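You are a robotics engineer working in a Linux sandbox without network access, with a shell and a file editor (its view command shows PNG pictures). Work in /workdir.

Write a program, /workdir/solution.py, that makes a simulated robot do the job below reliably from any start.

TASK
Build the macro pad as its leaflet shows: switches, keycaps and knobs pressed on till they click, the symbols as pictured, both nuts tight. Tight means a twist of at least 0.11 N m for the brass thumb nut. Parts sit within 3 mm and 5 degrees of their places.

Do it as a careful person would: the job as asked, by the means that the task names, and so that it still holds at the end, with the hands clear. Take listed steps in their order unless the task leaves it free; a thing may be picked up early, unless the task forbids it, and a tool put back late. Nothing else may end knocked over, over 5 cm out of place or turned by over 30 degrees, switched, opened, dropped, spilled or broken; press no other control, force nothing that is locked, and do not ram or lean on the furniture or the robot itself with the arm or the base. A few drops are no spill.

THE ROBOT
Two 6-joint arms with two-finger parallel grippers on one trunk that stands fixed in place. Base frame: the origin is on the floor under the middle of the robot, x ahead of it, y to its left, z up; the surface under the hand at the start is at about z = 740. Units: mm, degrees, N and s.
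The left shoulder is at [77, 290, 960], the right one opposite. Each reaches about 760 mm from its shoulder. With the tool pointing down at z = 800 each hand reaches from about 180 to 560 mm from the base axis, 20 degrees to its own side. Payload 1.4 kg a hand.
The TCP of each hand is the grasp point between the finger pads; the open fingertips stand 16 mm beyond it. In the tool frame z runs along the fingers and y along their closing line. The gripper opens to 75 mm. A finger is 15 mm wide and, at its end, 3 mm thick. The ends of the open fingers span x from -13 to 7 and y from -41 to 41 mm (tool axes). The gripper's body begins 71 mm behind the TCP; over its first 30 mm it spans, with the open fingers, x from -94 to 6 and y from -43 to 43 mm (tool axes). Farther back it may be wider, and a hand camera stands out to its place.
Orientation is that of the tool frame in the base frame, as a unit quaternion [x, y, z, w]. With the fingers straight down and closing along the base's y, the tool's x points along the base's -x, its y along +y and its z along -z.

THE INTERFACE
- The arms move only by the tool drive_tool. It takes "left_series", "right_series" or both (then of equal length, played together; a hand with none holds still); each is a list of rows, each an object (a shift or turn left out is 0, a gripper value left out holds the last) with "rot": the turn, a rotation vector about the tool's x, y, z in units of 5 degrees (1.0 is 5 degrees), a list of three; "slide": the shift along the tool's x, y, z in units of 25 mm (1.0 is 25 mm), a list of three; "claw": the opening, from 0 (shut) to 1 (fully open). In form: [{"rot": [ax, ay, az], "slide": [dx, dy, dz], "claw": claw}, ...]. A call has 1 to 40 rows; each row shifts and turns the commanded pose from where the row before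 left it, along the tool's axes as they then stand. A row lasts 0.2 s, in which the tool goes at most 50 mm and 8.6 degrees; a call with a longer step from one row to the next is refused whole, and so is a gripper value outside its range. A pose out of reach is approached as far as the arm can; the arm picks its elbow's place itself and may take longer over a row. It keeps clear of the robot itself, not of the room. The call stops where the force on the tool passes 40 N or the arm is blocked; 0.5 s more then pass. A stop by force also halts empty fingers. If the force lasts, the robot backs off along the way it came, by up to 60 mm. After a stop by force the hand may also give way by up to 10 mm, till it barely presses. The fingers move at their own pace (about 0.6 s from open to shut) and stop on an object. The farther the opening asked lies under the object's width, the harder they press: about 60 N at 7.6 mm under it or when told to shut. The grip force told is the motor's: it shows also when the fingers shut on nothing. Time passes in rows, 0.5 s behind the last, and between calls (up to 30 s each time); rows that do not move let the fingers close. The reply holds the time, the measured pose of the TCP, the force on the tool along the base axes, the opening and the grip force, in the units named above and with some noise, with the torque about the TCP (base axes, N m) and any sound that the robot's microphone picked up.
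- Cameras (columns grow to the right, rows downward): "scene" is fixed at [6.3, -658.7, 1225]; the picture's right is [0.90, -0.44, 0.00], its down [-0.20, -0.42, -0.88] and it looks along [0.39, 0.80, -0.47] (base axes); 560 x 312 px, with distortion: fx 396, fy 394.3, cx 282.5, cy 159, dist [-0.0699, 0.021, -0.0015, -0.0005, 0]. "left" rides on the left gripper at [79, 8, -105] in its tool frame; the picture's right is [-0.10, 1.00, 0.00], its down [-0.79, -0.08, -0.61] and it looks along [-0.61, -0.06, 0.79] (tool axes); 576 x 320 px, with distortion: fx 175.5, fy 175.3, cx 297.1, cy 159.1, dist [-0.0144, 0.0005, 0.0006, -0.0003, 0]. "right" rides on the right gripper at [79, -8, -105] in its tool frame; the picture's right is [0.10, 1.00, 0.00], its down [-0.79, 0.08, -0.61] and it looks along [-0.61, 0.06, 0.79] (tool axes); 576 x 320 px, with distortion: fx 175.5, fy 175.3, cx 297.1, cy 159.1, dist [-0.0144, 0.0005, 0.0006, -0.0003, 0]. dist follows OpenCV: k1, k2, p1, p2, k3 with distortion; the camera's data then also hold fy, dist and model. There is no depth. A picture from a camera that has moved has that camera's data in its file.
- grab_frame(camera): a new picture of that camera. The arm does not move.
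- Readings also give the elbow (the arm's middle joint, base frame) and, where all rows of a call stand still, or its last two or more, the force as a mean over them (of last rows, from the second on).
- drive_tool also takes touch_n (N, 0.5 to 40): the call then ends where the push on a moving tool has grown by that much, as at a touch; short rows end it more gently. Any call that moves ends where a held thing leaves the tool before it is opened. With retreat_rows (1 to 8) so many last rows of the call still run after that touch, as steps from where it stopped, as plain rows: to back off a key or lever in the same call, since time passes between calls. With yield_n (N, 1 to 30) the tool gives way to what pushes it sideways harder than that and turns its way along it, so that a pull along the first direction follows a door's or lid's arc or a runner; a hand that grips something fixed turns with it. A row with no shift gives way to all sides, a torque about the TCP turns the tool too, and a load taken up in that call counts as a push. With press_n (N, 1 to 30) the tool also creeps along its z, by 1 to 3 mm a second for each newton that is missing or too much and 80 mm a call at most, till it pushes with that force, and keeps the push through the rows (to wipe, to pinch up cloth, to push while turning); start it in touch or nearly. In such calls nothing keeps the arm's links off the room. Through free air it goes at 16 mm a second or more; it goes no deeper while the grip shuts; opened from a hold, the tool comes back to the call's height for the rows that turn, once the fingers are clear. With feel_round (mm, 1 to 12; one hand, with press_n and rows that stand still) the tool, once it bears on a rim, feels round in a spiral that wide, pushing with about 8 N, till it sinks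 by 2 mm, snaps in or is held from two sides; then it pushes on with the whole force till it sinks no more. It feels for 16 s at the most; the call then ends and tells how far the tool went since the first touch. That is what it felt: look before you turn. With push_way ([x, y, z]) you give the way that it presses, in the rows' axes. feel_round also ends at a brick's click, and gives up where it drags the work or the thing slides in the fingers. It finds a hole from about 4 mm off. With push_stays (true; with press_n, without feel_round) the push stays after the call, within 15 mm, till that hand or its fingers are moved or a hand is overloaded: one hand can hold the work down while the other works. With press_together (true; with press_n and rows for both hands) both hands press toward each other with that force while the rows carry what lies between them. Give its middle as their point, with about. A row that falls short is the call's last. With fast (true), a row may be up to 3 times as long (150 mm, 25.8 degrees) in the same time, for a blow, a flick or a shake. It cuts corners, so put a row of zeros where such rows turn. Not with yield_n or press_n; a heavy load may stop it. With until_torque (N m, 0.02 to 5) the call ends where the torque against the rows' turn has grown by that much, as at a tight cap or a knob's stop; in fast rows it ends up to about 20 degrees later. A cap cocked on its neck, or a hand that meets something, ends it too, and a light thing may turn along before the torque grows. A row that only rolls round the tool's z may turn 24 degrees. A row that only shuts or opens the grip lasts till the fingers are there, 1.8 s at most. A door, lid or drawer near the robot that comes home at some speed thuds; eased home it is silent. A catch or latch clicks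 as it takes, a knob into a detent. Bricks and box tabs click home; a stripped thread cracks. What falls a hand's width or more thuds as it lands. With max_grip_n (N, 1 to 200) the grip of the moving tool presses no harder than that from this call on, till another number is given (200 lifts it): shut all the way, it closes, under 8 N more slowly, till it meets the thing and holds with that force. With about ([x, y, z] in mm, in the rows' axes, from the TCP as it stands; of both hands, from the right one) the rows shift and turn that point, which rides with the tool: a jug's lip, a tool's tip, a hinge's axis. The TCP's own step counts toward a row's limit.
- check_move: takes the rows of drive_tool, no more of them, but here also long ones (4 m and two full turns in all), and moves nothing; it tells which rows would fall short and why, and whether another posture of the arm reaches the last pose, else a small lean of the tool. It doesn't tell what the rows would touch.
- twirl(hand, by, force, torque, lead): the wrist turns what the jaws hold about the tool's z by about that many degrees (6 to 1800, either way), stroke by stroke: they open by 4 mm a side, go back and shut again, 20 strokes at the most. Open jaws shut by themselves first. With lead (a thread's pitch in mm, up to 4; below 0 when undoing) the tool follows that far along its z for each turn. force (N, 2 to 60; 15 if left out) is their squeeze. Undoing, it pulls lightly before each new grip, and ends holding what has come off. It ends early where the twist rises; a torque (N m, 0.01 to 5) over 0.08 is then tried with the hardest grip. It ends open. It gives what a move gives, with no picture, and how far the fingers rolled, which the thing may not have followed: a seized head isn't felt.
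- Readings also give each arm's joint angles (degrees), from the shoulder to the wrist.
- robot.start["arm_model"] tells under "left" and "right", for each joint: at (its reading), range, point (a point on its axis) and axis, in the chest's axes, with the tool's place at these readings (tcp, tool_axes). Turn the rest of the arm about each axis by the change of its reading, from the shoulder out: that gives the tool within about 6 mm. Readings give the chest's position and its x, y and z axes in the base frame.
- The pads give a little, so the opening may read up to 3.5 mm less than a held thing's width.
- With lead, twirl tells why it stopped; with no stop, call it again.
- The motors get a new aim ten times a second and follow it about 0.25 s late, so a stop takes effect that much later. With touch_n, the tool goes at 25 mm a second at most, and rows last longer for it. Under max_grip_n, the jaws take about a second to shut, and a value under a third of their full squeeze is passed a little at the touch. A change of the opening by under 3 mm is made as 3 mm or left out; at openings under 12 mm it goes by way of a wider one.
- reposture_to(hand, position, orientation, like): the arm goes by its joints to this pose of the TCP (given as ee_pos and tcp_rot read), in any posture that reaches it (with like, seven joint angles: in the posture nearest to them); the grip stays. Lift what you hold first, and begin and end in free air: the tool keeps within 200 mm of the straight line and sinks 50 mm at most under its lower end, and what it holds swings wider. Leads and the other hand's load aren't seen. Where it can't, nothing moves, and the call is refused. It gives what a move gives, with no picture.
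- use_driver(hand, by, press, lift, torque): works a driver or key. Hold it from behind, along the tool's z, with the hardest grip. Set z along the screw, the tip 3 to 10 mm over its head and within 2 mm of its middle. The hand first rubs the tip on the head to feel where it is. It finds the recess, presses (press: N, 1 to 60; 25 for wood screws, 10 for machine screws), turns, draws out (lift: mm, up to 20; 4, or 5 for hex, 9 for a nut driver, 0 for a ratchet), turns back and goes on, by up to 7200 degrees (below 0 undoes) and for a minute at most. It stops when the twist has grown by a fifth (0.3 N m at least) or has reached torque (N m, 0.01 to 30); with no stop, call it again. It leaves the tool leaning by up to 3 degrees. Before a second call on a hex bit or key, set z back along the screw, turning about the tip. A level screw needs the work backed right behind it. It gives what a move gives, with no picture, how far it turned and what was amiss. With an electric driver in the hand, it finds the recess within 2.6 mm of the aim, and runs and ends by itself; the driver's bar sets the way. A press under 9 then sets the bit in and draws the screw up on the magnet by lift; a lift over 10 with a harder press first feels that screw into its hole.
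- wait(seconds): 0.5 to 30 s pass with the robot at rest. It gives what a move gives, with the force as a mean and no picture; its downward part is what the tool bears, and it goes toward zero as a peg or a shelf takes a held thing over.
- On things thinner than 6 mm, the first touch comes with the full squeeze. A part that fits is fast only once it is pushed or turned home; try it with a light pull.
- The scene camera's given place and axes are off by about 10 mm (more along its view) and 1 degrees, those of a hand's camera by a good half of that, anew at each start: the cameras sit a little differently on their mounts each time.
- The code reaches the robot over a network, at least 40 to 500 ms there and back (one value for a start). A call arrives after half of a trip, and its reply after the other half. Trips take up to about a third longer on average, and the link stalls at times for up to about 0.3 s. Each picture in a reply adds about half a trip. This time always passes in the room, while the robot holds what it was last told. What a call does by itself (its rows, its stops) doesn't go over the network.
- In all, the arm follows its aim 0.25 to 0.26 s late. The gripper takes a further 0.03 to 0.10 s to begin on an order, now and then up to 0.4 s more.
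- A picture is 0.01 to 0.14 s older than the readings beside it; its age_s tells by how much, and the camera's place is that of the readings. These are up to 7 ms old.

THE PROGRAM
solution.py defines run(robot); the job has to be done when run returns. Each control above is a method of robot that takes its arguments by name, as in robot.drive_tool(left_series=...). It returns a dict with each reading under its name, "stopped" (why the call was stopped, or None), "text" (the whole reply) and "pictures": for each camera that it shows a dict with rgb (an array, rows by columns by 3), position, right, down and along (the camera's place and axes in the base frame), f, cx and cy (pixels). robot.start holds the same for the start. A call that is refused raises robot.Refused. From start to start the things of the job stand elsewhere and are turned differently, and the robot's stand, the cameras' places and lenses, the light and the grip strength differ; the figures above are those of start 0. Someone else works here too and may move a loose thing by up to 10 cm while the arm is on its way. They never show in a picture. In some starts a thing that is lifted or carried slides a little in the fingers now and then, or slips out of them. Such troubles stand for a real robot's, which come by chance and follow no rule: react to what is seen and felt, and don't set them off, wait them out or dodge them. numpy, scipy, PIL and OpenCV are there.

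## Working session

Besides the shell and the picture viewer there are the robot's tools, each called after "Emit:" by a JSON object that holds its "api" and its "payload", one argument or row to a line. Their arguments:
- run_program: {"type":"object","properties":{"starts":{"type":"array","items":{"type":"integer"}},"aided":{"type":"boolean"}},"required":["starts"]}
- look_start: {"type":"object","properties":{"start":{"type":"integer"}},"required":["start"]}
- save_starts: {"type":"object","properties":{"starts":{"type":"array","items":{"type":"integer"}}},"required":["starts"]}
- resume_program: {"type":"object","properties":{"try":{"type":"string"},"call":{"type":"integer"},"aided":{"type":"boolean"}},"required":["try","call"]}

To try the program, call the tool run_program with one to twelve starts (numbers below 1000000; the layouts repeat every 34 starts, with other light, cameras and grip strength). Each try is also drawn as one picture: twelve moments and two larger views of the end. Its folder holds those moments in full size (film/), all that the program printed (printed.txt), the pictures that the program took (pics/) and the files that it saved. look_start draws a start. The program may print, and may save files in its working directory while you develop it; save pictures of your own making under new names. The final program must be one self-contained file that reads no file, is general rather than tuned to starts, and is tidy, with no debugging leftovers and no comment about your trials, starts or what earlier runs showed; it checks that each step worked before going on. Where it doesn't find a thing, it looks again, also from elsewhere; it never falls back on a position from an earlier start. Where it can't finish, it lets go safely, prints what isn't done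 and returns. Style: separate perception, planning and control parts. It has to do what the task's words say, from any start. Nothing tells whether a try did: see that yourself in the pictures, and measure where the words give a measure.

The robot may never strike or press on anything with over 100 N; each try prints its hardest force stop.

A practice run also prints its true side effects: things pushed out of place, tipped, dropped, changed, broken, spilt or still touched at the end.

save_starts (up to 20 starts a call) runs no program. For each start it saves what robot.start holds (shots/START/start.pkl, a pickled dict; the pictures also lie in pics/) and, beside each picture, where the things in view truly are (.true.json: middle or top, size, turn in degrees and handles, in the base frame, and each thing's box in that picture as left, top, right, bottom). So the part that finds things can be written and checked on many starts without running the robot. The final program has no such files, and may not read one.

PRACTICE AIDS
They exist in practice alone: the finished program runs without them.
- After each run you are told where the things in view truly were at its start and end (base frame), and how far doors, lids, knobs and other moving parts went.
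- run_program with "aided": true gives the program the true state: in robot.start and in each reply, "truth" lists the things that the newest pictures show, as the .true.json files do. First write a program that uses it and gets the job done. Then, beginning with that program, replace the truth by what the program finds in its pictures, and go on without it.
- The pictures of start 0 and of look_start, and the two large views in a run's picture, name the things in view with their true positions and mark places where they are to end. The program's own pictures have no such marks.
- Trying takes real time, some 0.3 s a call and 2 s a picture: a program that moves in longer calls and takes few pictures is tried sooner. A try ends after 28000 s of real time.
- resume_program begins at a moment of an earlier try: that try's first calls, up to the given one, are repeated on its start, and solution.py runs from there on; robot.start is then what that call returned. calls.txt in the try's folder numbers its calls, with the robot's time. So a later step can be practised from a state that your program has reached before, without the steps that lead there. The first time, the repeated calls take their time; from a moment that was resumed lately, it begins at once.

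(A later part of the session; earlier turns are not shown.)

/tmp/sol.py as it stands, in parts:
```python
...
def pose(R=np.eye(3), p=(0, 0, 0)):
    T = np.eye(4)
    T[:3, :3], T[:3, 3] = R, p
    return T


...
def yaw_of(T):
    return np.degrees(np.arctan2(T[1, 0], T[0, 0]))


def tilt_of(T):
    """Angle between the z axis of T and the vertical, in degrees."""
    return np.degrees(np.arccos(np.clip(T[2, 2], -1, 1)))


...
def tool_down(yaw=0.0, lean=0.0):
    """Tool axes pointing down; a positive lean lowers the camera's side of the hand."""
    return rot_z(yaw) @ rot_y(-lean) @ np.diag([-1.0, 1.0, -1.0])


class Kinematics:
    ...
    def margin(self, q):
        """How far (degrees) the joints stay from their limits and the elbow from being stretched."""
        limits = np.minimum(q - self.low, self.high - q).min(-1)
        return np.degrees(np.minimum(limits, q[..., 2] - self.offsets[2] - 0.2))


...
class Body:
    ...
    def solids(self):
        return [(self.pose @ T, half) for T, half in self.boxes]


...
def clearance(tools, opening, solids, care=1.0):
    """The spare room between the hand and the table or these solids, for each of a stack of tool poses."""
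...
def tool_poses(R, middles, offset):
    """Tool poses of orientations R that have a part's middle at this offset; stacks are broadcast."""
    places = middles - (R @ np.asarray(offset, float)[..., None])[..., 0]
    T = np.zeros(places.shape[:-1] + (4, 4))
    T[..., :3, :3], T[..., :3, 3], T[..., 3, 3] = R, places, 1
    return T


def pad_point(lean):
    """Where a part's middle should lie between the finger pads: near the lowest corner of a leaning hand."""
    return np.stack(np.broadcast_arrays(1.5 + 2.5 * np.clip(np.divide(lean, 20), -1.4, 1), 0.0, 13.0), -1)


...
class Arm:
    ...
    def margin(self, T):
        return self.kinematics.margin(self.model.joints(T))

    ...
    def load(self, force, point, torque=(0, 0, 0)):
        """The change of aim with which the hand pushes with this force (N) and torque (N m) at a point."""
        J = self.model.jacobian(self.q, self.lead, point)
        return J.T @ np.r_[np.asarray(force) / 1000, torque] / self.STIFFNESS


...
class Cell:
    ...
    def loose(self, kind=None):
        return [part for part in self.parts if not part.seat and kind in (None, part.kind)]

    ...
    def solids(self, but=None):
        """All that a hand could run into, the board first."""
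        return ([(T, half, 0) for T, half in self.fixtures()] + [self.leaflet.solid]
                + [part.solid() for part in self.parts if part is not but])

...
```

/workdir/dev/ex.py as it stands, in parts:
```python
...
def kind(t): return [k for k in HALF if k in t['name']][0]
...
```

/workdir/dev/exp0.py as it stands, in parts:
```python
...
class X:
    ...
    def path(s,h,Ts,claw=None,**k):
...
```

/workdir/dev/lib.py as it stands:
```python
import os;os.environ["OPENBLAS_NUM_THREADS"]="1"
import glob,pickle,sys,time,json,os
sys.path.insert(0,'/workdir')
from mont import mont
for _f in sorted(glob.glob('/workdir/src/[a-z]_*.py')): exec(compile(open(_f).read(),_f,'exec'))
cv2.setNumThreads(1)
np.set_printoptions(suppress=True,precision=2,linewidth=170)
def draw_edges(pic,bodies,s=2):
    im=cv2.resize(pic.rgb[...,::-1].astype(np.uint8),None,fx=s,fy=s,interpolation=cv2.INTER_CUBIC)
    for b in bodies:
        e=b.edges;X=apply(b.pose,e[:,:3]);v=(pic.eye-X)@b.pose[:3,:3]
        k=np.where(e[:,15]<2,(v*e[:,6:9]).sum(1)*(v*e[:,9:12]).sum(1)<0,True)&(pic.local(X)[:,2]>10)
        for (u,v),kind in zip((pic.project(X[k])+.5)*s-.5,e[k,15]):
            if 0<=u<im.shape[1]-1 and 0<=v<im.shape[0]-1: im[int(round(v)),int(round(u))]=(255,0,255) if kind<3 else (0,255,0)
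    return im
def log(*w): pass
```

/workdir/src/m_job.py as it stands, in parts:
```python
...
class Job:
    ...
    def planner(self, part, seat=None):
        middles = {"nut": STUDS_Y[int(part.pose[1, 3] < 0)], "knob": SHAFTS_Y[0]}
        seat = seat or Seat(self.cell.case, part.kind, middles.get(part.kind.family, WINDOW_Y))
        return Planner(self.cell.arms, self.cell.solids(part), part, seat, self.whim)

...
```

```bash
cd /workdir; grep -E "DONE|FAILED|TROUBLE|plan|stock" runs/047_start18/log.txt | cut -c1-330 | head -48; ls runs/047_start18/*.ck | tr '\n' ' '
```

```text
20 DONE finding the board clock 43 real 28 cpu 5
267 stock (knob [-144.6 -64.6 -3.4]y0t0 green keycap [-103.9 -192.0 6.6]y61t0 knob [-140.7 -312.8 -3.4]y0t0 yellow keycap [12.1 -328.9 -5.4]y-178t0 blue keycap [84.0 -280.9 6.7]y111t0 red keycap [174.9 -286.7 -5.5]y-43t0 switch [2.2 178.2 8.0]y64t0 switch [-86.7 256.1 8.0]y-5t0 switch [-144.7 244.0 -3.7]y80t0 nut [-108.9 168.2 7
267 DONE finding the parts clock 897 real 988 cpu 255
267 plan drag 0 [17.0 118.2 19.9] 2.21 left -60.0 30.0 
291 plan drag 1 [17.0 -117.4 20.0] 1.43 right 0.00 20.0 
320 DONE drawing the case nearer clock 996 real 1091 cpu 256
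320 plan fit switch [2.2 178.2 8.0]y64t0 (left y-26 l30 o24 sq1 c0.0) 3.36 0.00 
369 DONE switch 1 clock 1070 real 1173 cpu 264
369 plan fit switch [-86.7 256.1 8.0]y-5t0 (left y-95 l30 o24 sq1 c0.0) 4.59 0.00 
402 plan press 2.21 left -75.0 30.0 
413 DONE switch 2 clock 1146 real 1267 cpu 271
413 plan fit switch [-144.7 244.0 -3.7]y80t0 (left y-10 l30 o24 sq1 c0.0) 4.59 0.00 
455 DONE switch 3 clock 1209 real 1341 cpu 275
455 plan fit switch [-140.7 101.1 -3.8]y58t0 (right y-32 l30 o24 sq1 c0.0) 4.59 0.00 
501 plan press 2.21 left -60.0 30.0 
513 DONE switch 4 clock 1304 real 1448 cpu 279
513 plan fit switch [-64.7 322.9 -3.8]y58t0 (left y-32 l38 o24 sq1 c0.0) 6.36 0.00 
561 DONE switch 5 clock 1374 real 1544 cpu 282
561 plan frame 4.28 right (90 38.0 0) 
592 DONE the frame clock 1424 real 1603 cpu 283
592 plan fit nut [-108.9 168.2 7.1]y0t0 (left y-105 l20 o27 sq1 c0.0) 1.43 -60.0 
627 plan stroke left 20.0 40.0 -80.0 
738 DONE nut 1 clock 1823 real 2081 cpu 291
738 plan move nut [-10.7 348.7 -4.9]y0t0 (left y-90 l0 o27 sq1 c0.0) [-73.1 23.9 20.1]y45t180 
763 plan fit nut [-71.7 24.5 7.1]y-45t0 (right y-60 l0 o27 sq1 c0.0) 0.31 120 
801 plan stroke right 10.0 80.0 -40.0 
952 DONE nut 2 clock 2312 real 2567 cpu 300
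952 plan move red keycap [174.9 -286.7 -5.5]y-43t0 (right y30 l45 o32 sq0 c2.9) [89.9 -223.4 18.4]y165t135 
1007 plan fit red keycap [90.9 -224.5 6.4]y-107t0 (right y-17 l30 o28 sq1 c0.0) 4.55 0.00 
1044 DONE the red keycap clock 2465 real 2724 cpu 308
1044 plan move green keycap [-103.9 -192.0 6.6]y61t0 (right y61 l0 o28 sq1 c0.0) [-94.7 -175.8 19.4]y150t180 
1071 plan fit green keycap [-97.0 -175.5 6.4]y-30t0 (left y-30 l38 o28 sq1 c0.1) 4.41 -90.0 
1119 DONE the green keycap clock 2574 real 2813 cpu 312
1119 TROUBLE a part cannot be gripped where it lies 
1120 TROUBLE a part cannot be gripped where it lies 
1121 TROUBLE a part cannot be gripped where it lies 
1122 TROUBLE a part cannot be gripped where it lies 
1123 TROUBLE a part cannot be gripped where it lies 
1124 TROUBLE a part cannot be gripped where it lies 
1125 TROUBLE a part cannot be gripped where it lies 
1126 TROUBLE a part cannot be gripped where it lies 
1127 TROUBLE a part cannot be gripped where it lies 
1128 TROUBLE a part cannot be gripped where it lies 
1129 TROUBLE a part cannot be gripped where it lies 
1130 TROUBLE a part cannot be gripped where it lies 
1130 FAILED the white keycap 
1130 plan fit yellow keycap [12.1 -328.9 -5.4]y-178t0 (right y2 l38 o28 sq1 c0.0) 4.30 90.0 
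1170 DONE the yellow keycap clock 2664 real 2873 cpu 322
runs/047_start18/0000.ck runs/047_start18/0020.ck runs/047_start18/0267.ck runs/047_start18/0320.ck runs/047_start18/0369.ck runs/047_start18/0413.ck runs/047_start18/0455.ck runs/047_start18/0513.ck runs/047_start18/0561.ck runs/047_start18/0592.ck runs/047_start18/0738.ck runs/047_start18/0952.ck runs/047_start18/1044.ck runs/047_start18/1119.ck runs/047_start18/1130.ck runs/047_start18/1170.ck runs/047_start18/1209.ck runs/047_start18/1241.ck 
```

View /workdir/runs/047_start18/film.png

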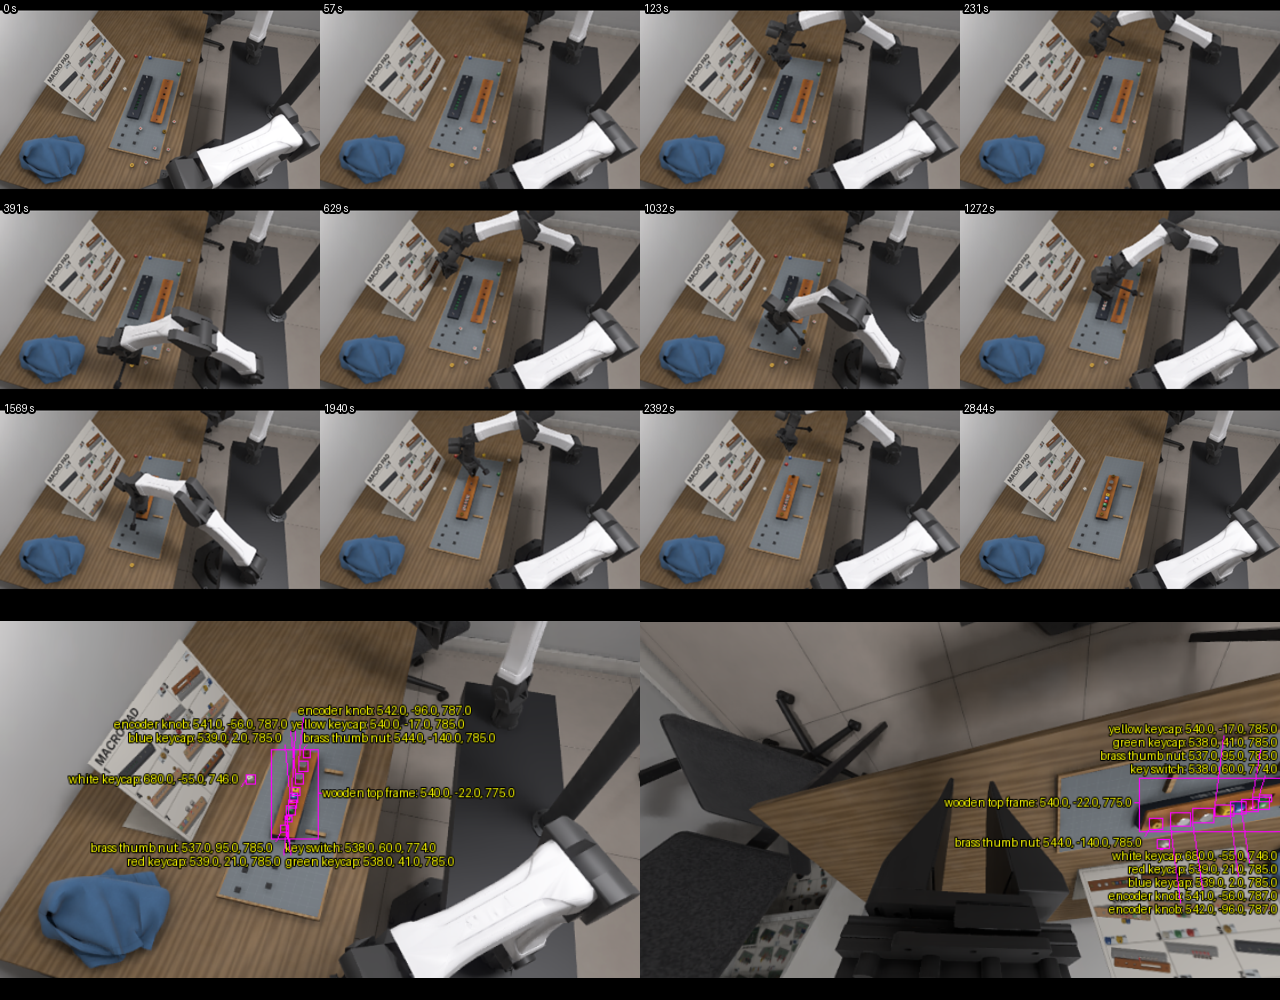

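```bash
cd /workdir/dev; export OMP_NUM_THREADS=1 OPENBLAS_NUM_THREADS=1; grep stock ../runs/047_start18/log.txt | cut -c300-900; grep -E "inspect|surplus" ../runs/047_start18/log.txt | awk '$1<270 && $1>100' | cut -c1-170 | head -40; cat > /tmp/a.py <<'E'
import sys;sys.path.insert(0,'/workdir/dev')
from dbg import *
n,job,steps,origin=pickle.load(open('/workdir/runs/047_start18/1119.ck','rb'))
c=job.cell
for p in c.loose(): print(p.kind.name,p.pose[:3,3],yaw_of(p.pose),tilt_of(p.pose))
print('leaflet',c.leaflet.pose[:3,3],yaw_of(c.leaflet.pose))
p=c.loose(KEYCAPS[0])[0];pl=job.planner(p);print(len(pl.grips))
for a in c.arms:
  for lean in (20,30,38,45,52,60):
    Y=np.arange(-90,91,15.);T=tool_poses(np.array([tool_down(y,lean) for y in Y]),p.pose[:3,3],pad_point(lean))
    print(a.hand,lean,a.margin(T).round(),clearance(T,28,c.solids(p),.3).round())
E
python /tmp/a.py
```

```text
 -3.7]y80t0 nut [-108.9 168.2 7.1]y0t0 switch [-140.7 101.1 -3.8]y58t0 switch [-64.7 322.9 -3.8]y58t0 nut [-10.7 348.7 -4.9]y0t0) 
103 inspect [-2.5 172.5 7.0] 3 693 switch [2.2 178.2 8.0]y64t0 (#99 #101 #103) <sw [2 178 8] y-26 t0>
103 inspect [5.0 190.0 7.0] 3 691 switch [2.2 178.2 8.0]y64t0 (#99 #103 #101) <sw [2 178 8] y-26 t0>
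107 inspect [-90.0 247.5 7.0] 3 887 switch [-86.7 256.1 8.0]y-5t0 (#99 #105 #107) <sw [-87 256 8] y-95 t0>
109 inspect [-142.5 247.5 -5.0] 3 877 switch [-144.7 244.0 -3.7]y80t0 (#105 #107 #109) <sw [-145 244 -4] y81 t0>
109 inspect [-107.5 170.0 7.0] 3 927 nut [-108.9 168.2 7.1]y0t0 (#101 #105 #109) <nut [-109 168 7] y155 t0>
115 inspect [-140.0 102.5 -5.0] 3 725 switch [-140.7 101.1 -3.8]y58t0 (#111 #113 #115) <sw [-141 101 -4] y-32 t0>
121 inspect [-67.5 317.5 -5.0] 3 601 switch [-64.7 322.9 -3.8]y58t0 (#117 #119 #121) <sw [-65 323 -4] y58 t0>
123 inspect [-10.0 350.0 -5.0] 3 771 nut [-10.7 348.7 -4.9]y0t0 (#117 #121 #123) <nut [-11 349 -5] y-37 t0>
128 inspect [55.0 -137.5 7.0] 3 () () [55.0 -137.5 8.0]y0t0 (#54 #126 #128) <->
133 inspect [25.0 107.5 7.0] 3 () () [25.0 107.5 8.0]y0t0 (#101 #130 #133) <->
137 inspect [-92.5 125.0 7.0] 3 127 knob [-98.8 119.9 10.9]y178t91 (#113 #135 #137) <->
137 surplus knob [-98.8 119.9 10.9]y178t91 () 
141 inspect [-92.5 -115.0 7.0] 3 197 knob [-98.7 -102.2 10.8]y179t91 (#62 #139 #141) <->
141 surplus knob [-98.7 -102.2 10.8]y179t91 () 
146 inspect [77.5 -75.0 7.0] 3 () () [77.5 -75.0 28.0]y0t0 (#126 #144 #146) <->
190 inspect [157.5 -32.5 -5.0] 3 151 knob [150.0 -37.2 -3.4]y0t0 (#186 #188 #190) <white [155 -35 -6] y49 t0>
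192 surplus knob [150.0 -37.2 -3.4]y0t180 () 
234 inspect [82.5 -70.0 7.0] 3 () () [82.5 -70.0 28.0]y0t0 (#196 #232 #234) <->
238 inspect [-62.5 -135.0 7.0] 3 181 knob [-74.1 -143.6 11.8]y92t91 (#216 #236 #238) <->
246 surplus knob [-74.1 -143.6 11.8]y92t89 () 
252 inspect [-130.0 -67.5 -5.0] 3 277 knob [-140.9 -61.6 -3.4]y0t0 (#248 #250 #252) <knob [-145 -65 -4] y-65 t0>
258 inspect [87.5 -95.0 7.0] 3 () () [87.5 -95.0 8.0]y0t0 (#254 #256 #258) <->
260 inspect [52.5 -135.0 7.0] 3 () () [52.5 -135.0 8.0]y0t0 (#256 #194 #260) <->
260 inspect [22.5 -55.0 7.0] 3 () () [22.5 -55.0 8.0]y0t0 (#196 #232 #204) <->
267 inspect [102.5 277.5 7.0] 3 () () [102.5 277.5 8.0]y0t0 (#263 #265 #267) <->
267 inspect [-32.5 117.5 7.0] 3 () () [-32.5 117.5 23.8]y0t0 (#208 #211 #228) <->
knob [-144.6   -64.59   -3.4 ] 0.0 0.0
knob [-140.7  -312.84   -3.4 ] 0.0 0.0
yellow keycap [  12.14 -328.88   -5.44] -178.11189176116366 0.0
blue keycap [  83.97 -280.92    6.7 ] 111.18060345821812 8.537736462515939e-07
white keycap [155.61 -34.78  -5.65] 49.33778828711136 0.0
leaflet [231. -26. -12.] -1.4Traceback (most recent call last):
  File "/tmp/a.py", line 7, in <module>
    p=c.loose(KEYCAPS[0])[0];pl=job.planner(p);print(len(pl.grips))
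      ~~~~~~~~~~~~~~~~~~~^^^
IndexError: list index out of range
```

```bash
cd /workdir; ls; ls src dev; wc -l src/*; cat solution.py
```

```text
__pycache__
dev
mont.py
pics
runs
shots
solution.py
src
start0
tr.py
up.py
v
dev:
007_start0.pkl
007_start0_q.pkl
007_start3.pkl
__pycache__
bd.py
build.py
bv.py
cal.py
cams.pkl
cams2.pkl
clut.py
cm.py
data.py
dbg.py
det.py
dry.py
dry2.py
ds.pkl
ds.py
e2.py
e3.py
e4.py
e5.py
e6.py
e7.py
ed.py
ex.py
ex2.py
ex3.py
exp0.py
f1.pkl
f1.py
f2.py
f3.py
f4.py
far.py
far2.py
fg.py
gm.py
hb.py
hb2.py
hb3.py
hs.py
hs2.py
id.py
id2.py
id3.py
id4.py
ins.py
kin0.py
kn.py
kn2.py
lf.py
lib.py
m1.py
m2.py
m3.py
mt.py
mv.py
mv2.py
nu.py
nu2.py
off.py
old_geometry.py
parts0.py
pb.py
pb2.py
pk.py
pk2.py
plan.py
plot.py
pr.sh
q.py
r1.py
rc.py
reach.py
rec.py
rec2.py
rec3.py
roam.py
rp.py
s1.py
s2.pkl
s2.py
st.py
stub.py
sy.py
t1.py
t2.py
t3.py
tl.py
top.py
vis0.py
vo.py
vw.py

src:
a_geometry.py
b_models.py
c_tracking.py
d_parts.py
e_estimation.py
f_survey.py
g_planning.py
h_arm.py
i_cell.py
j_scout.py
k_skills.py
l_large.py
m_job.py
   193 src/a_geometry.py
   172 src/b_models.py
   360 src/c_tracking.py
   294 src/d_parts.py
   104 src/e_estimation.py
   154 src/f_survey.py
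   394 src/g_planning.py
   269 src/h_arm.py
   129 src/i_cell.py
   204 src/j_scout.py
   308 src/k_skills.py
   194 src/l_large.py
   252 src/m_job.py
  3027 total
import sys;sys.path.insert(0,'/workdir/dev')
from dbg import *
def run(robot): play(robot,None,limit=2400)
```

```bash
cd /workdir; cat src/j_scout.py
```

```text
# =============================================================================
# Control: looking for things
# =============================================================================
class Scout:
    """Moves the cameras about to find the board, the leaflet and the parts."""
    TABLE_HEIGHT = 740.0
    SURVEY = np.array([(x, side * y, 0.0) for side in (1, -1)
                       for x, row in ((0, (70, 200, 330)), (-150, (330, 200, 70)), (140, (70, 200, 330))) for y in row])
    FAR, CLOSE = (250, 280, 220), (153, 168, 188, 212, 240)
    LEAST_MERIT = 70.0

    def __init__(self, cell, whim):
        self.cell, self.whim = cell, whim
        self.pictures, self.visited = [], []

    def get_bearings(self, data):
        """Finds the board in pictures from all cameras, then lets each hand learn where it truly is."""
        cell, pictures = self.cell, {name: Picture(entry) for name, entry in data.items()}
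        for arm in cell.arms:
            picture = pictures[arm.hand]
            arm.model.fit_mount(picture, arm.opening)
            cell.mask(arm, picture)
            picture.pose = picture.reported
        board = find_board(pictures.values(), self.TABLE_HEIGHT)
        for arm in cell.arms:
            arm.model.begin(board)
            cell.locate(arm, pictures[arm.hand], least=0.75)
        for arm in cell.arms:
            cell.use(arm)
            located = []
            for i in range(7):
                place = (FRAME_X, arm.side * (70 + 40 * (i % 3)), 160 - 60 * min(sum(located), 1) + 5 * i)
                arm.travel(arm.within_reach(pose(tool_down(-30 * arm.side * (i % 3), 20), place)), WIDEST)
                picture = cell.snap(arm)
                arm.model.fit_mount(picture, arm.opening)
                cell.mask(arm, picture)
                located.append(any(cell.locate(arm, picture, widen, 0.7) for widen in (0, 4, 9)))
                if sum(located) >= 3 and arm.model.mount_fits >= 3:
                    break
            else:
                raise Trouble(f"the {arm.hand} camera does not find the board or its own fingers")
        cell.leaflet.stand(*find_leaflet(self.views([(BOARD[0] + 40, y, 0) for y in (-150, -20, 150)], (300, 330))))

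    def view(self, point, distances, others=()):
        """A new picture of the point, or None where no camera gets there."""
        cell = self.cell
        arm, tool = best_view(cell.arms, cell.solids(), np.array(point, float), distances, others, self.whim)
        if arm is None:
            return None
        cell.use(arm)
        arm.travel(tool, LOOK_OPENING)
        self.pictures.append(cell.look(arm))
        return self.pictures[-1]

    def views(self, points, distances):
        return [picture for picture in (self.view(point, distances) for point in points) if picture]

    def close_views(self, point):
        """Those of the pictures at hand that show the point well, each from another side."""
        views, screens = [], self.cell.fixtures()
        for picture in sorted(self.pictures, key=lambda picture: np.linalg.norm(picture.eye - point)):
            ray = picture.eye - point
            good = np.linalg.norm(ray) < 180 and unit(ray)[2] > 0.55 and picture.local(point)[2] > 80
            if (good and picture.shows(picture.project(point + corners([-12] * 3, [12] * 3))[None]).all()
                    and not behind(picture.eye, point[None] - 3 * UP, screens)[0]
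                    and all(unit(ray) @ unit(view.eye - point) < 0.93 for view in views)):
                views.append(picture)
        return views[:3]

    def inspect(self, xy, kinds=KINDS, reach=9.0):
        """Looks closely at a spot, and lists the part that lies there if it is a new one."""
        cell = self.cell
        point = np.r_[xy[:2], cell.floor(xy) + 8]
        views = self.close_views(point)
        while len(views) < 3:
            picture = self.view(point, self.CLOSE, views)
            if picture is None:
                break
            views.append(picture)
        if not views:
            return
        found = recognise(views, kinds, xy, reach, cell.floor)
        if np.linalg.norm((found[0][2][:3, 3] - point)[:2]) > 0.7 * reach:
            found = max(found, recognise(views, kinds, found[0][2][:3, 3], 7.0, cell.floor), key=lambda f: f[0][0])
        guesses = [(merit, kind, raised(T, max(0, resting(kind, T[:3, :3], T[:3, 3], cell.floor)[2, 3] - T[2, 3])))
                   for merit, kind, T in found if merit > self.LEAST_MERIT]
        log("inspect", xy, len(views), guesses and guesses[0][0], guesses and guesses[0][1].name, guesses[0][2] if guesses else pose(p=point), views)
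        if guesses:
            merit, _, T = guesses[0]
            rivals = [part for part in cell.parts if np.linalg.norm(T[:3, 3] - part.pose[:3, 3]) < 11]
            if all(merit > 1.2 * part.guesses[0][0] for part in rivals):
                cell.parts = [part for part in cell.parts if part not in rivals]
                self.enter(Part(guesses), views)

    def enter(self, part, views):
        """Lists a new part and makes out which way it faces. Where there are then too many of its kind, the most
        doubtful one is taken for a lacking kind, or for nothing."""
        cell = self.cell
        cell.parts.append(part)
        for picture in views:
            part.vote(picture)
        while not part.legible and len(views) < 7 and (picture := self.view(part.pose[:3, 3], self.CLOSE, views)):
            views.append(picture)
            part.vote(picture)
        if cell.count(part.kind) > part.kind.count:
            ways = [(other, [guess for guess in other.guesses if guess[1] in self.lacking()])
                    for other in cell.loose(part.kind)]
            other, guesses = min(ways, key=lambda way: way[0].guesses[0][0] - sum(guess[0] for guess in way[1][:1]))
            cell.forget(other)
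            log("surplus", other, guesses and guesses[0][1].name)
            if guesses:
                self.enter(Part(guesses), self.close_views(other.pose[:3, 3]))

    def height_in(self, seat):
        """How high a part stands in its seat, or None if no picture from any side shows it there."""
        views = []
        while len(views) < 3 and (picture := self.view(seat.at(seat.home)[:3, 3], self.CLOSE, views)):
            views.append(picture)
            if self.cell.case.lost:
                raise Missing("the case is not where it was")
            if (height := seen_height(views, seat)) is not None:
                return height
        return None

    def lacking(self):
        """The kinds of which fewer parts are known than the kit has."""
        return [kind for kind in KINDS if self.cell.count(kind) < kind.count]

    def spots(self, least):
        """The places that stand out in the pictures at hand and are neither explained nor inspected."""
        cell, view = self.cell, TopView(ground)
        known = [(T, half + 1.5) for T, half in cell.fixtures()[1:] + [part.solid()[:2] for part in cell.parts]]
        for picture in self.pictures:
            view.add(picture, known + [cell.leaflet.sheet])
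        return [(score, point) for score, point in view.spots(least) if distance(point, cell.leaflet.solid) > 0]

    def inspect_spots(self, least):
        """Inspects the spots one after the other, the clear ones first, till no part is lacking."""
        for _ in range(3):
            spots, count = self.spots(least) if self.lacking() else [], len(self.cell.parts)
            log("spots", spots)
            while spots and self.lacking():
                last = self.visited[-1] if self.visited else np.zeros(3)
                _, point = spots.pop(np.argmin([np.linalg.norm(point - last) + 4000 * max(0.9 - score, 0)
                                                for score, point in spots]))
                taken = self.visited + [part.pose[:3, 3] for part in self.cell.parts]
                if all(np.linalg.norm((point - other)[:2]) > 8 for other in taken):
                    self.visited.append(point)
                    self.inspect(point)
            if len(self.cell.parts) == count:
                break

    def search_slabs(self):
        """Looks for lacking parts on top of the case and the frame."""
        cell = self.cell
        for body in [cell.case] + [cell.frame] * (not cell.framed):
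            for y in np.linspace(-120, 120, 9):
                points = apply(body.pose, [(x, y + along, 0) for x in (-16, 0, 16) for along in (-8, 8)])
                picture = self.lacking() and self.view(points.mean(0) + 14 * UP, self.CLOSE)
                for point in points if picture else []:
                    merit, _, T = recognise([picture], self.lacking() or KINDS, point, 10, cell.floor)[0]
                    if merit > 100 and all(np.linalg.norm(T[:3, 3] - part.pose[:3, 3]) > 11 for part in cell.parts):
                        self.inspect(T[:3, 3])

    def sweep(self, points):
        """Looks afresh at the table round these points, if a part is lacking."""
        if self.lacking():
            self.pictures, self.visited = [], []
            self.views(points, self.FAR)
            self.inspect_spots(0.6)

    def search(self, near=None):
        """Looks for the parts that are lacking: first round a point, then everywhere and ever more closely."""
        points = self.SURVEY
        if near is not None:
            self.pictures = []
            self.inspect(near, self.lacking() or KINDS, 14.0)
            points = points[np.sort(np.linalg.norm(points - near, axis=1).argsort()[:5])]
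        self.sweep(points)
        self.sweep(self.SURVEY + (-20, 25, 0))
        self.search_slabs()
        self.inspect_spots(0.4)

    def find_again(self, body):
        """Finds the case or the frame after it has been moved."""
        cell, last = self.cell, body.pose
        pictures = self.views([last[:3, 3] * (1, 1, 0) + (0, y, 0) for y in (-90, 0, 90)], (300, 330))
        wooden = body is cell.frame or cell.framed
        rough = (find_frame if wooden else find_case)(pictures, last)
        tries = [(0, last)]
        for picture in pictures:
            for level in {last[2, 3], 0.0, RAIL_HEIGHT} if body is cell.frame else {last[2, 3]}:
                body.pose = raised(rough, level - rough[2, 3])
                body.covariance = spread((9, 9, 0.01), (0.002, 0.002, 5))
                tries.append((EdgeFit(picture, spread(0.3, 0.1), [body]).run(20).share_found(), body.pose))
        share, body.pose = max(tries, key=lambda entry: entry[0])
        body.covariance, body.lost = planar(2, 1), share < 0.4
        if np.linalg.norm(difference(last, body.pose) * (1, 1, 1, 130, 130, 130)) < 1.5:
            body.least *= 0.7
        cell.follow_case()
        if body.lost:
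            raise Trouble("the case or the frame is not to be found")
```

```bash
cd /workdir; cat src/m_job.py
```

```text
# =============================================================================
# The job
# =============================================================================
class Job:
    """Goes through the leaflet's steps. A step is a method that tells whether it is done or has only come nearer."""
    EASY_X, FARTHEST_X, MOST_DRAG = 445.0, 655.0, 38.0

    def __init__(self, robot):
        self.robot, self.cell = robot, Cell(robot)
        self.random, self.failures = np.random.default_rng(0), 0
        self.scout = Scout(self.cell, self.whim)
        self.regrasps = 0

    def whim(self, shape=None):
        return self.random.uniform(0, min(2.0 * self.failures, 6), shape)

    def steps(self):
        case = self.cell.case
        steps = [("finding the board", self.get_bearings), ("finding the parts", self.take_stock),
                 ("drawing the case nearer", self.draw_case_nearer)]
        steps += [(f"switch {i + 1}", partial(self.fill, Seat(case, SWITCH, y))) for i, y in enumerate(SOCKETS_Y)]
        steps += [("the frame", self.put_frame_on)]
        steps += [(f"nut {i + 1}", partial(self.fill, Seat(case, NUT, y))) for i, y in enumerate(STUDS_Y)]
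        steps += [(f"the {KEYCAPS[i].name}", partial(self.fill, Seat(case, KEYCAPS[i], SOCKETS_Y[i])))
                  for i in (2, 1, 0, 4, 3)]
        return steps + [(f"knob {i + 1}", partial(self.fill, Seat(case, KNOB, y))) for i, y in enumerate(SHAFTS_Y)]

    def get_bearings(self):
        pictures = self.robot.start["pictures"]
        if self.failures:
            pictures = {name: self.robot.grab_frame(camera=name)["pictures"][name] for name in pictures}
        self.scout.get_bearings(pictures)
        return True

    def take_stock(self):
        self.scout.search()
        log("stock", self.cell.parts)
        return True

    def refresh(self, kind=None):
        """Looks again at whatever is in doubt, and for a loose part of this kind if none is known."""
        cell, scout = self.cell, self.scout
        for body in [cell.case] + [cell.frame] * (not cell.framed):
            if body.lost:
                scout.find_again(body)
        for part in cell.loose():
            if part.lost:
                cell.forget(part)
                scout.search(part.pose[:3, 3])
        if kind and not cell.loose(kind):
            cell.parts = [part for part in cell.parts if part.seat]
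            scout.search()
            if not cell.loose(kind):
                self.failures += 3
                raise Trouble(f"no {kind.name} is to be found")

    def planner(self, part, seat=None):
        middles = {"nut": STUDS_Y[int(part.pose[1, 3] < 0)], "knob": SHAFTS_Y[0]}
        seat = seat or Seat(self.cell.case, part.kind, middles.get(part.kind.family, WINDOW_Y))
        return Planner(self.cell.arms, self.cell.solids(part), part, seat, self.whim)

    def move(self, part, grip, tool):
        log("plan move", part, grip, tool)
        handling = Handling(self.cell, grip.arm)
        handling.take(part, grip)
        handling.put_down(part, tool, grip.opening)
        part.lost |= not grip.square

    def move_one_of(self, parts):
        """Takes the handiest of these parts to a free spot."""
        ways = [(*self.planner(part).staged(), part) for part in parts]
        cost, grip, tool, part = min(ways, key=lambda way: way[0], default=(np.inf, None, None, None))
        if not np.isfinite(cost):
            raise Trouble("a part cannot be gripped where it lies")
        self.move(part, grip, tool)

    def draw_case_nearer(self):
        """A case at the limit of the arms' reach is drawn toward them, by its studs in turn. Parts that lie in
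        its way, or far beyond it, are fetched first."""
        cell = self.cell
        far = apply(inverse(cell.arms[0].model.base), (CASE_X, 0, 0))[0] - self.EASY_X
        if far < 12:
            return True
        self.refresh()
        x = CASE_X - min(far, self.MOST_DRAG)
        studs = apply(cell.case.pose, [(0, y, 0) for y in STUDS_Y])
        i = studs[:, 0].argmax()
        if studs[i, 0] < x + 8:
            return True
        in_the_way = [part for part in cell.loose() if inside(part.pose[:3, 3], PLATE + (0, 16), (x - 16, 0))]
        beyond = [part for part in cell.loose() if self.failures < 3 and abs(part.pose[1, 3]) < PLATE[1]
                  and part.pose[0, 3] - CASE_X + far > self.FARTHEST_X - self.EASY_X]
        if in_the_way or beyond:
            self.move_one_of(in_the_way + beyond)
            return False
        target = np.r_[x, studs[i, 1:]]
        places = [pose(p=place + (STUD_HEIGHT - 4) * UP) for place in (studs[i], target)]
        solids = [part.solid() for part in cell.parts] + [cell.leaflet.solid]
        cost, arm, yaw, lean = best_grasp(cell.arms, solids, places, YAWS, Dragging.OPENING, Dragging.PAD, self.whim)
        log("plan drag", i, target, cost, arm.hand, yaw, lean)
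        if np.isfinite(cost):
            Dragging(cell, arm).drag(STUDS_Y[i], target, yaw, lean)
        return not np.isfinite(cost)

    def fill(self, seat):
        """Brings a part into the seat, or makes fast the one that is in it."""
        cell = self.cell
        self.refresh()
        found = [part for part in cell.loose(seat.kind) if seat.bears(part) and (seat.kind is NUT or self.failures < 3)]
        for part in found[:1]:
            part.seat = seat
            cell.update_case()
        parts = [part for part in cell.parts if part.seat is seat]
        if parts:
            self.make_fast(parts[0])
        else:
            self.bring(seat)
        return any(part.fast for part in cell.parts if part.seat is seat)

    def bring(self, seat):
        """Fits a part into the seat, or moves one to where it is easier to take."""
        cell = self.cell
        self.refresh(seat.kind)
        planners = [self.planner(part, seat) for part in cell.loose(seat.kind)]
        (cost, grip, yaw), part = min(((plan.direct(), plan.part) for plan in planners), key=lambda way: way[0][0])
        if cost > REGRASP_COST:
            staged, other = min(((plan.staged(), plan.part) for plan in planners), key=lambda way: way[0][0])
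            if staged[0] + 4 * self.regrasps < cost:
                self.regrasps += other.upright
                self.move(other, *staged[1:])
                return
        if not np.isfinite(cost):
            self.move_one_of([part for part in cell.loose() if any(
                0 < np.linalg.norm(part.pose[:3, 3] - plan.part.pose[:3, 3]) < 45 for plan in planners)])
            return
        log("plan fit", part, grip, cost, yaw)
        Handling(cell, grip.arm).take(part, grip)
        Fitting(cell, grip.arm, seat, yaw, grip.lean).fit()

    def make_fast(self, part):
        seat, height = part.seat, self.scout.height_in(part.seat)
        log("seen", height)
        if height is None:
            part.seat, part.lost = None, True
            self.cell.update_case()
            raise Missing(f"the {part.kind.name} is not in its seat")
        if part.kind is NUT:
            self.tighten(seat, height)
            part.fast = True
        elif part.presses and height < seat.home + 0.7:
            part.fast = True
        elif part.presses > 2:
            part.seat, part.lost = None, True
            self.cell.update_case()
            raise Trouble(f"the {part.kind.name} does not go home")
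        else:
            part.presses += 1
            part.fast = self.press_home(seat, height)

    def press_home(self, seat, height):
        cell = self.cell
        top = pose(p=seat.at(height + seat.kind.height / 2)[:3, 3])
        solids = [cell.leaflet.solid] + [part.solid() for part in cell.parts if part.seat is not seat]
        cost, arm, yaw, lean = best_grasp(cell.arms, solids, [top], YAWS, 0, fingertip(0), self.whim)
        log("plan press", cost, arm.hand, yaw, lean)
        if not np.isfinite(cost):
            raise Trouble(f"no hand can press the {seat.kind.name}")
        return Pressing(cell, arm).press(seat, height, yaw, lean)

    def tighten(self, seat, height):
        cell = self.cell
        arm, lean, yaws = best_stroke(cell.arms, [cell.leaflet.solid], seat.at(seat.home)[:3, 3])
        if arm is None:
            raise Trouble("no hand can turn the nut")
        log("plan stroke", arm.hand, lean, yaws[0], yaws[-1])
        Tightening(cell, arm, seat, height, lean, yaws).tighten()

    def put_frame_on(self):
        cell, ways = self.cell, []
        self.refresh()
        solids = [part.solid() for part in cell.parts] + [cell.leaflet.solid]
        for along in (0, -15, 15, -30, 30):
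            places = [T @ pose(p=(0, along, FRAME_HEIGHT / 2)) for T in (cell.frame.pose, raised(cell.case.pose, 8))]
            cost, *way = best_grasp(cell.arms, solids, places, (-90, 90), Framing.OPENING, Framing.PAD, self.whim)
            ways.append((cost + (along / 14) ** 2, *way, along))
        cost, *way = min(ways, key=lambda way: way[0])
        log("plan frame", cost, way[0].hand, way[1:])
        if not np.isfinite(cost):
            self.move_one_of([part for part in cell.loose()
                              if inside(apply(inverse(cell.frame.pose), part.pose[:3, 3]), (PLATE[0] + 25, 70))])
            return False
        Framing(cell, *way).put_on()
        return True

    def free_hands(self):
        """After a mishap: sets down what a hand holds, and lifts the hands off the work."""
        cell = self.cell
        for arm in cell.arms:
            if arm.parked:
                continue
            if arm.held is None and arm.grip > 5:
                arm.fingers(arm.opening + 6, 2)
            arm.rise(HOVER)
            if arm.held is cell.frame:
                arm.travel(raised(cell.frame.pose, HOVER) @ inverse(arm.hold))
                arm.slide(raised(cell.frame.pose, 1) @ inverse(arm.hold), 3)
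                cell.frame.covariance = planar(3, 1.5)
                Handling(cell, arm).let_go(WIDEST)
            elif arm.held:
                tool = free_spot(arm, cell.solids(arm.held))
                part, part.pose = arm.held, tool @ arm.hold
                Handling(cell, arm).put_down(part, tool, arm.opening + 4)
                part.lost = True

    def persist(self, step):
        """Repeats a step till it is done, with a limit on the failures. Tells whether it was done."""
        self.failures = self.regrasps = 0
        mishap = False
        for _ in range(36):
            try:
                if mishap:
                    self.free_hands()
                    mishap = False
                if step():
                    return True
            except (Trouble, self.robot.Refused, np.linalg.LinAlgError) as trouble:
                print(f"trying again: {trouble}")
                log("TROUBLE", trouble)
                self.failures, mishap = self.failures + 1, True
                if self.failures > 11:
                    break
        return False

    def run(self):
        steps = self.steps()
        while steps and self.persist(steps[0][1]):
            log("DONE", steps[0][0])
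            steps.pop(0)
        self.persist(self.withdraw)
        print("not done: " + ", ".join(name for name, _ in steps) if steps else "the macro pad is built")

    def withdraw(self):
        self.free_hands()
        for arm in self.cell.arms:
            arm.park()
        return True


def run(robot):
    Job(robot).run()
```

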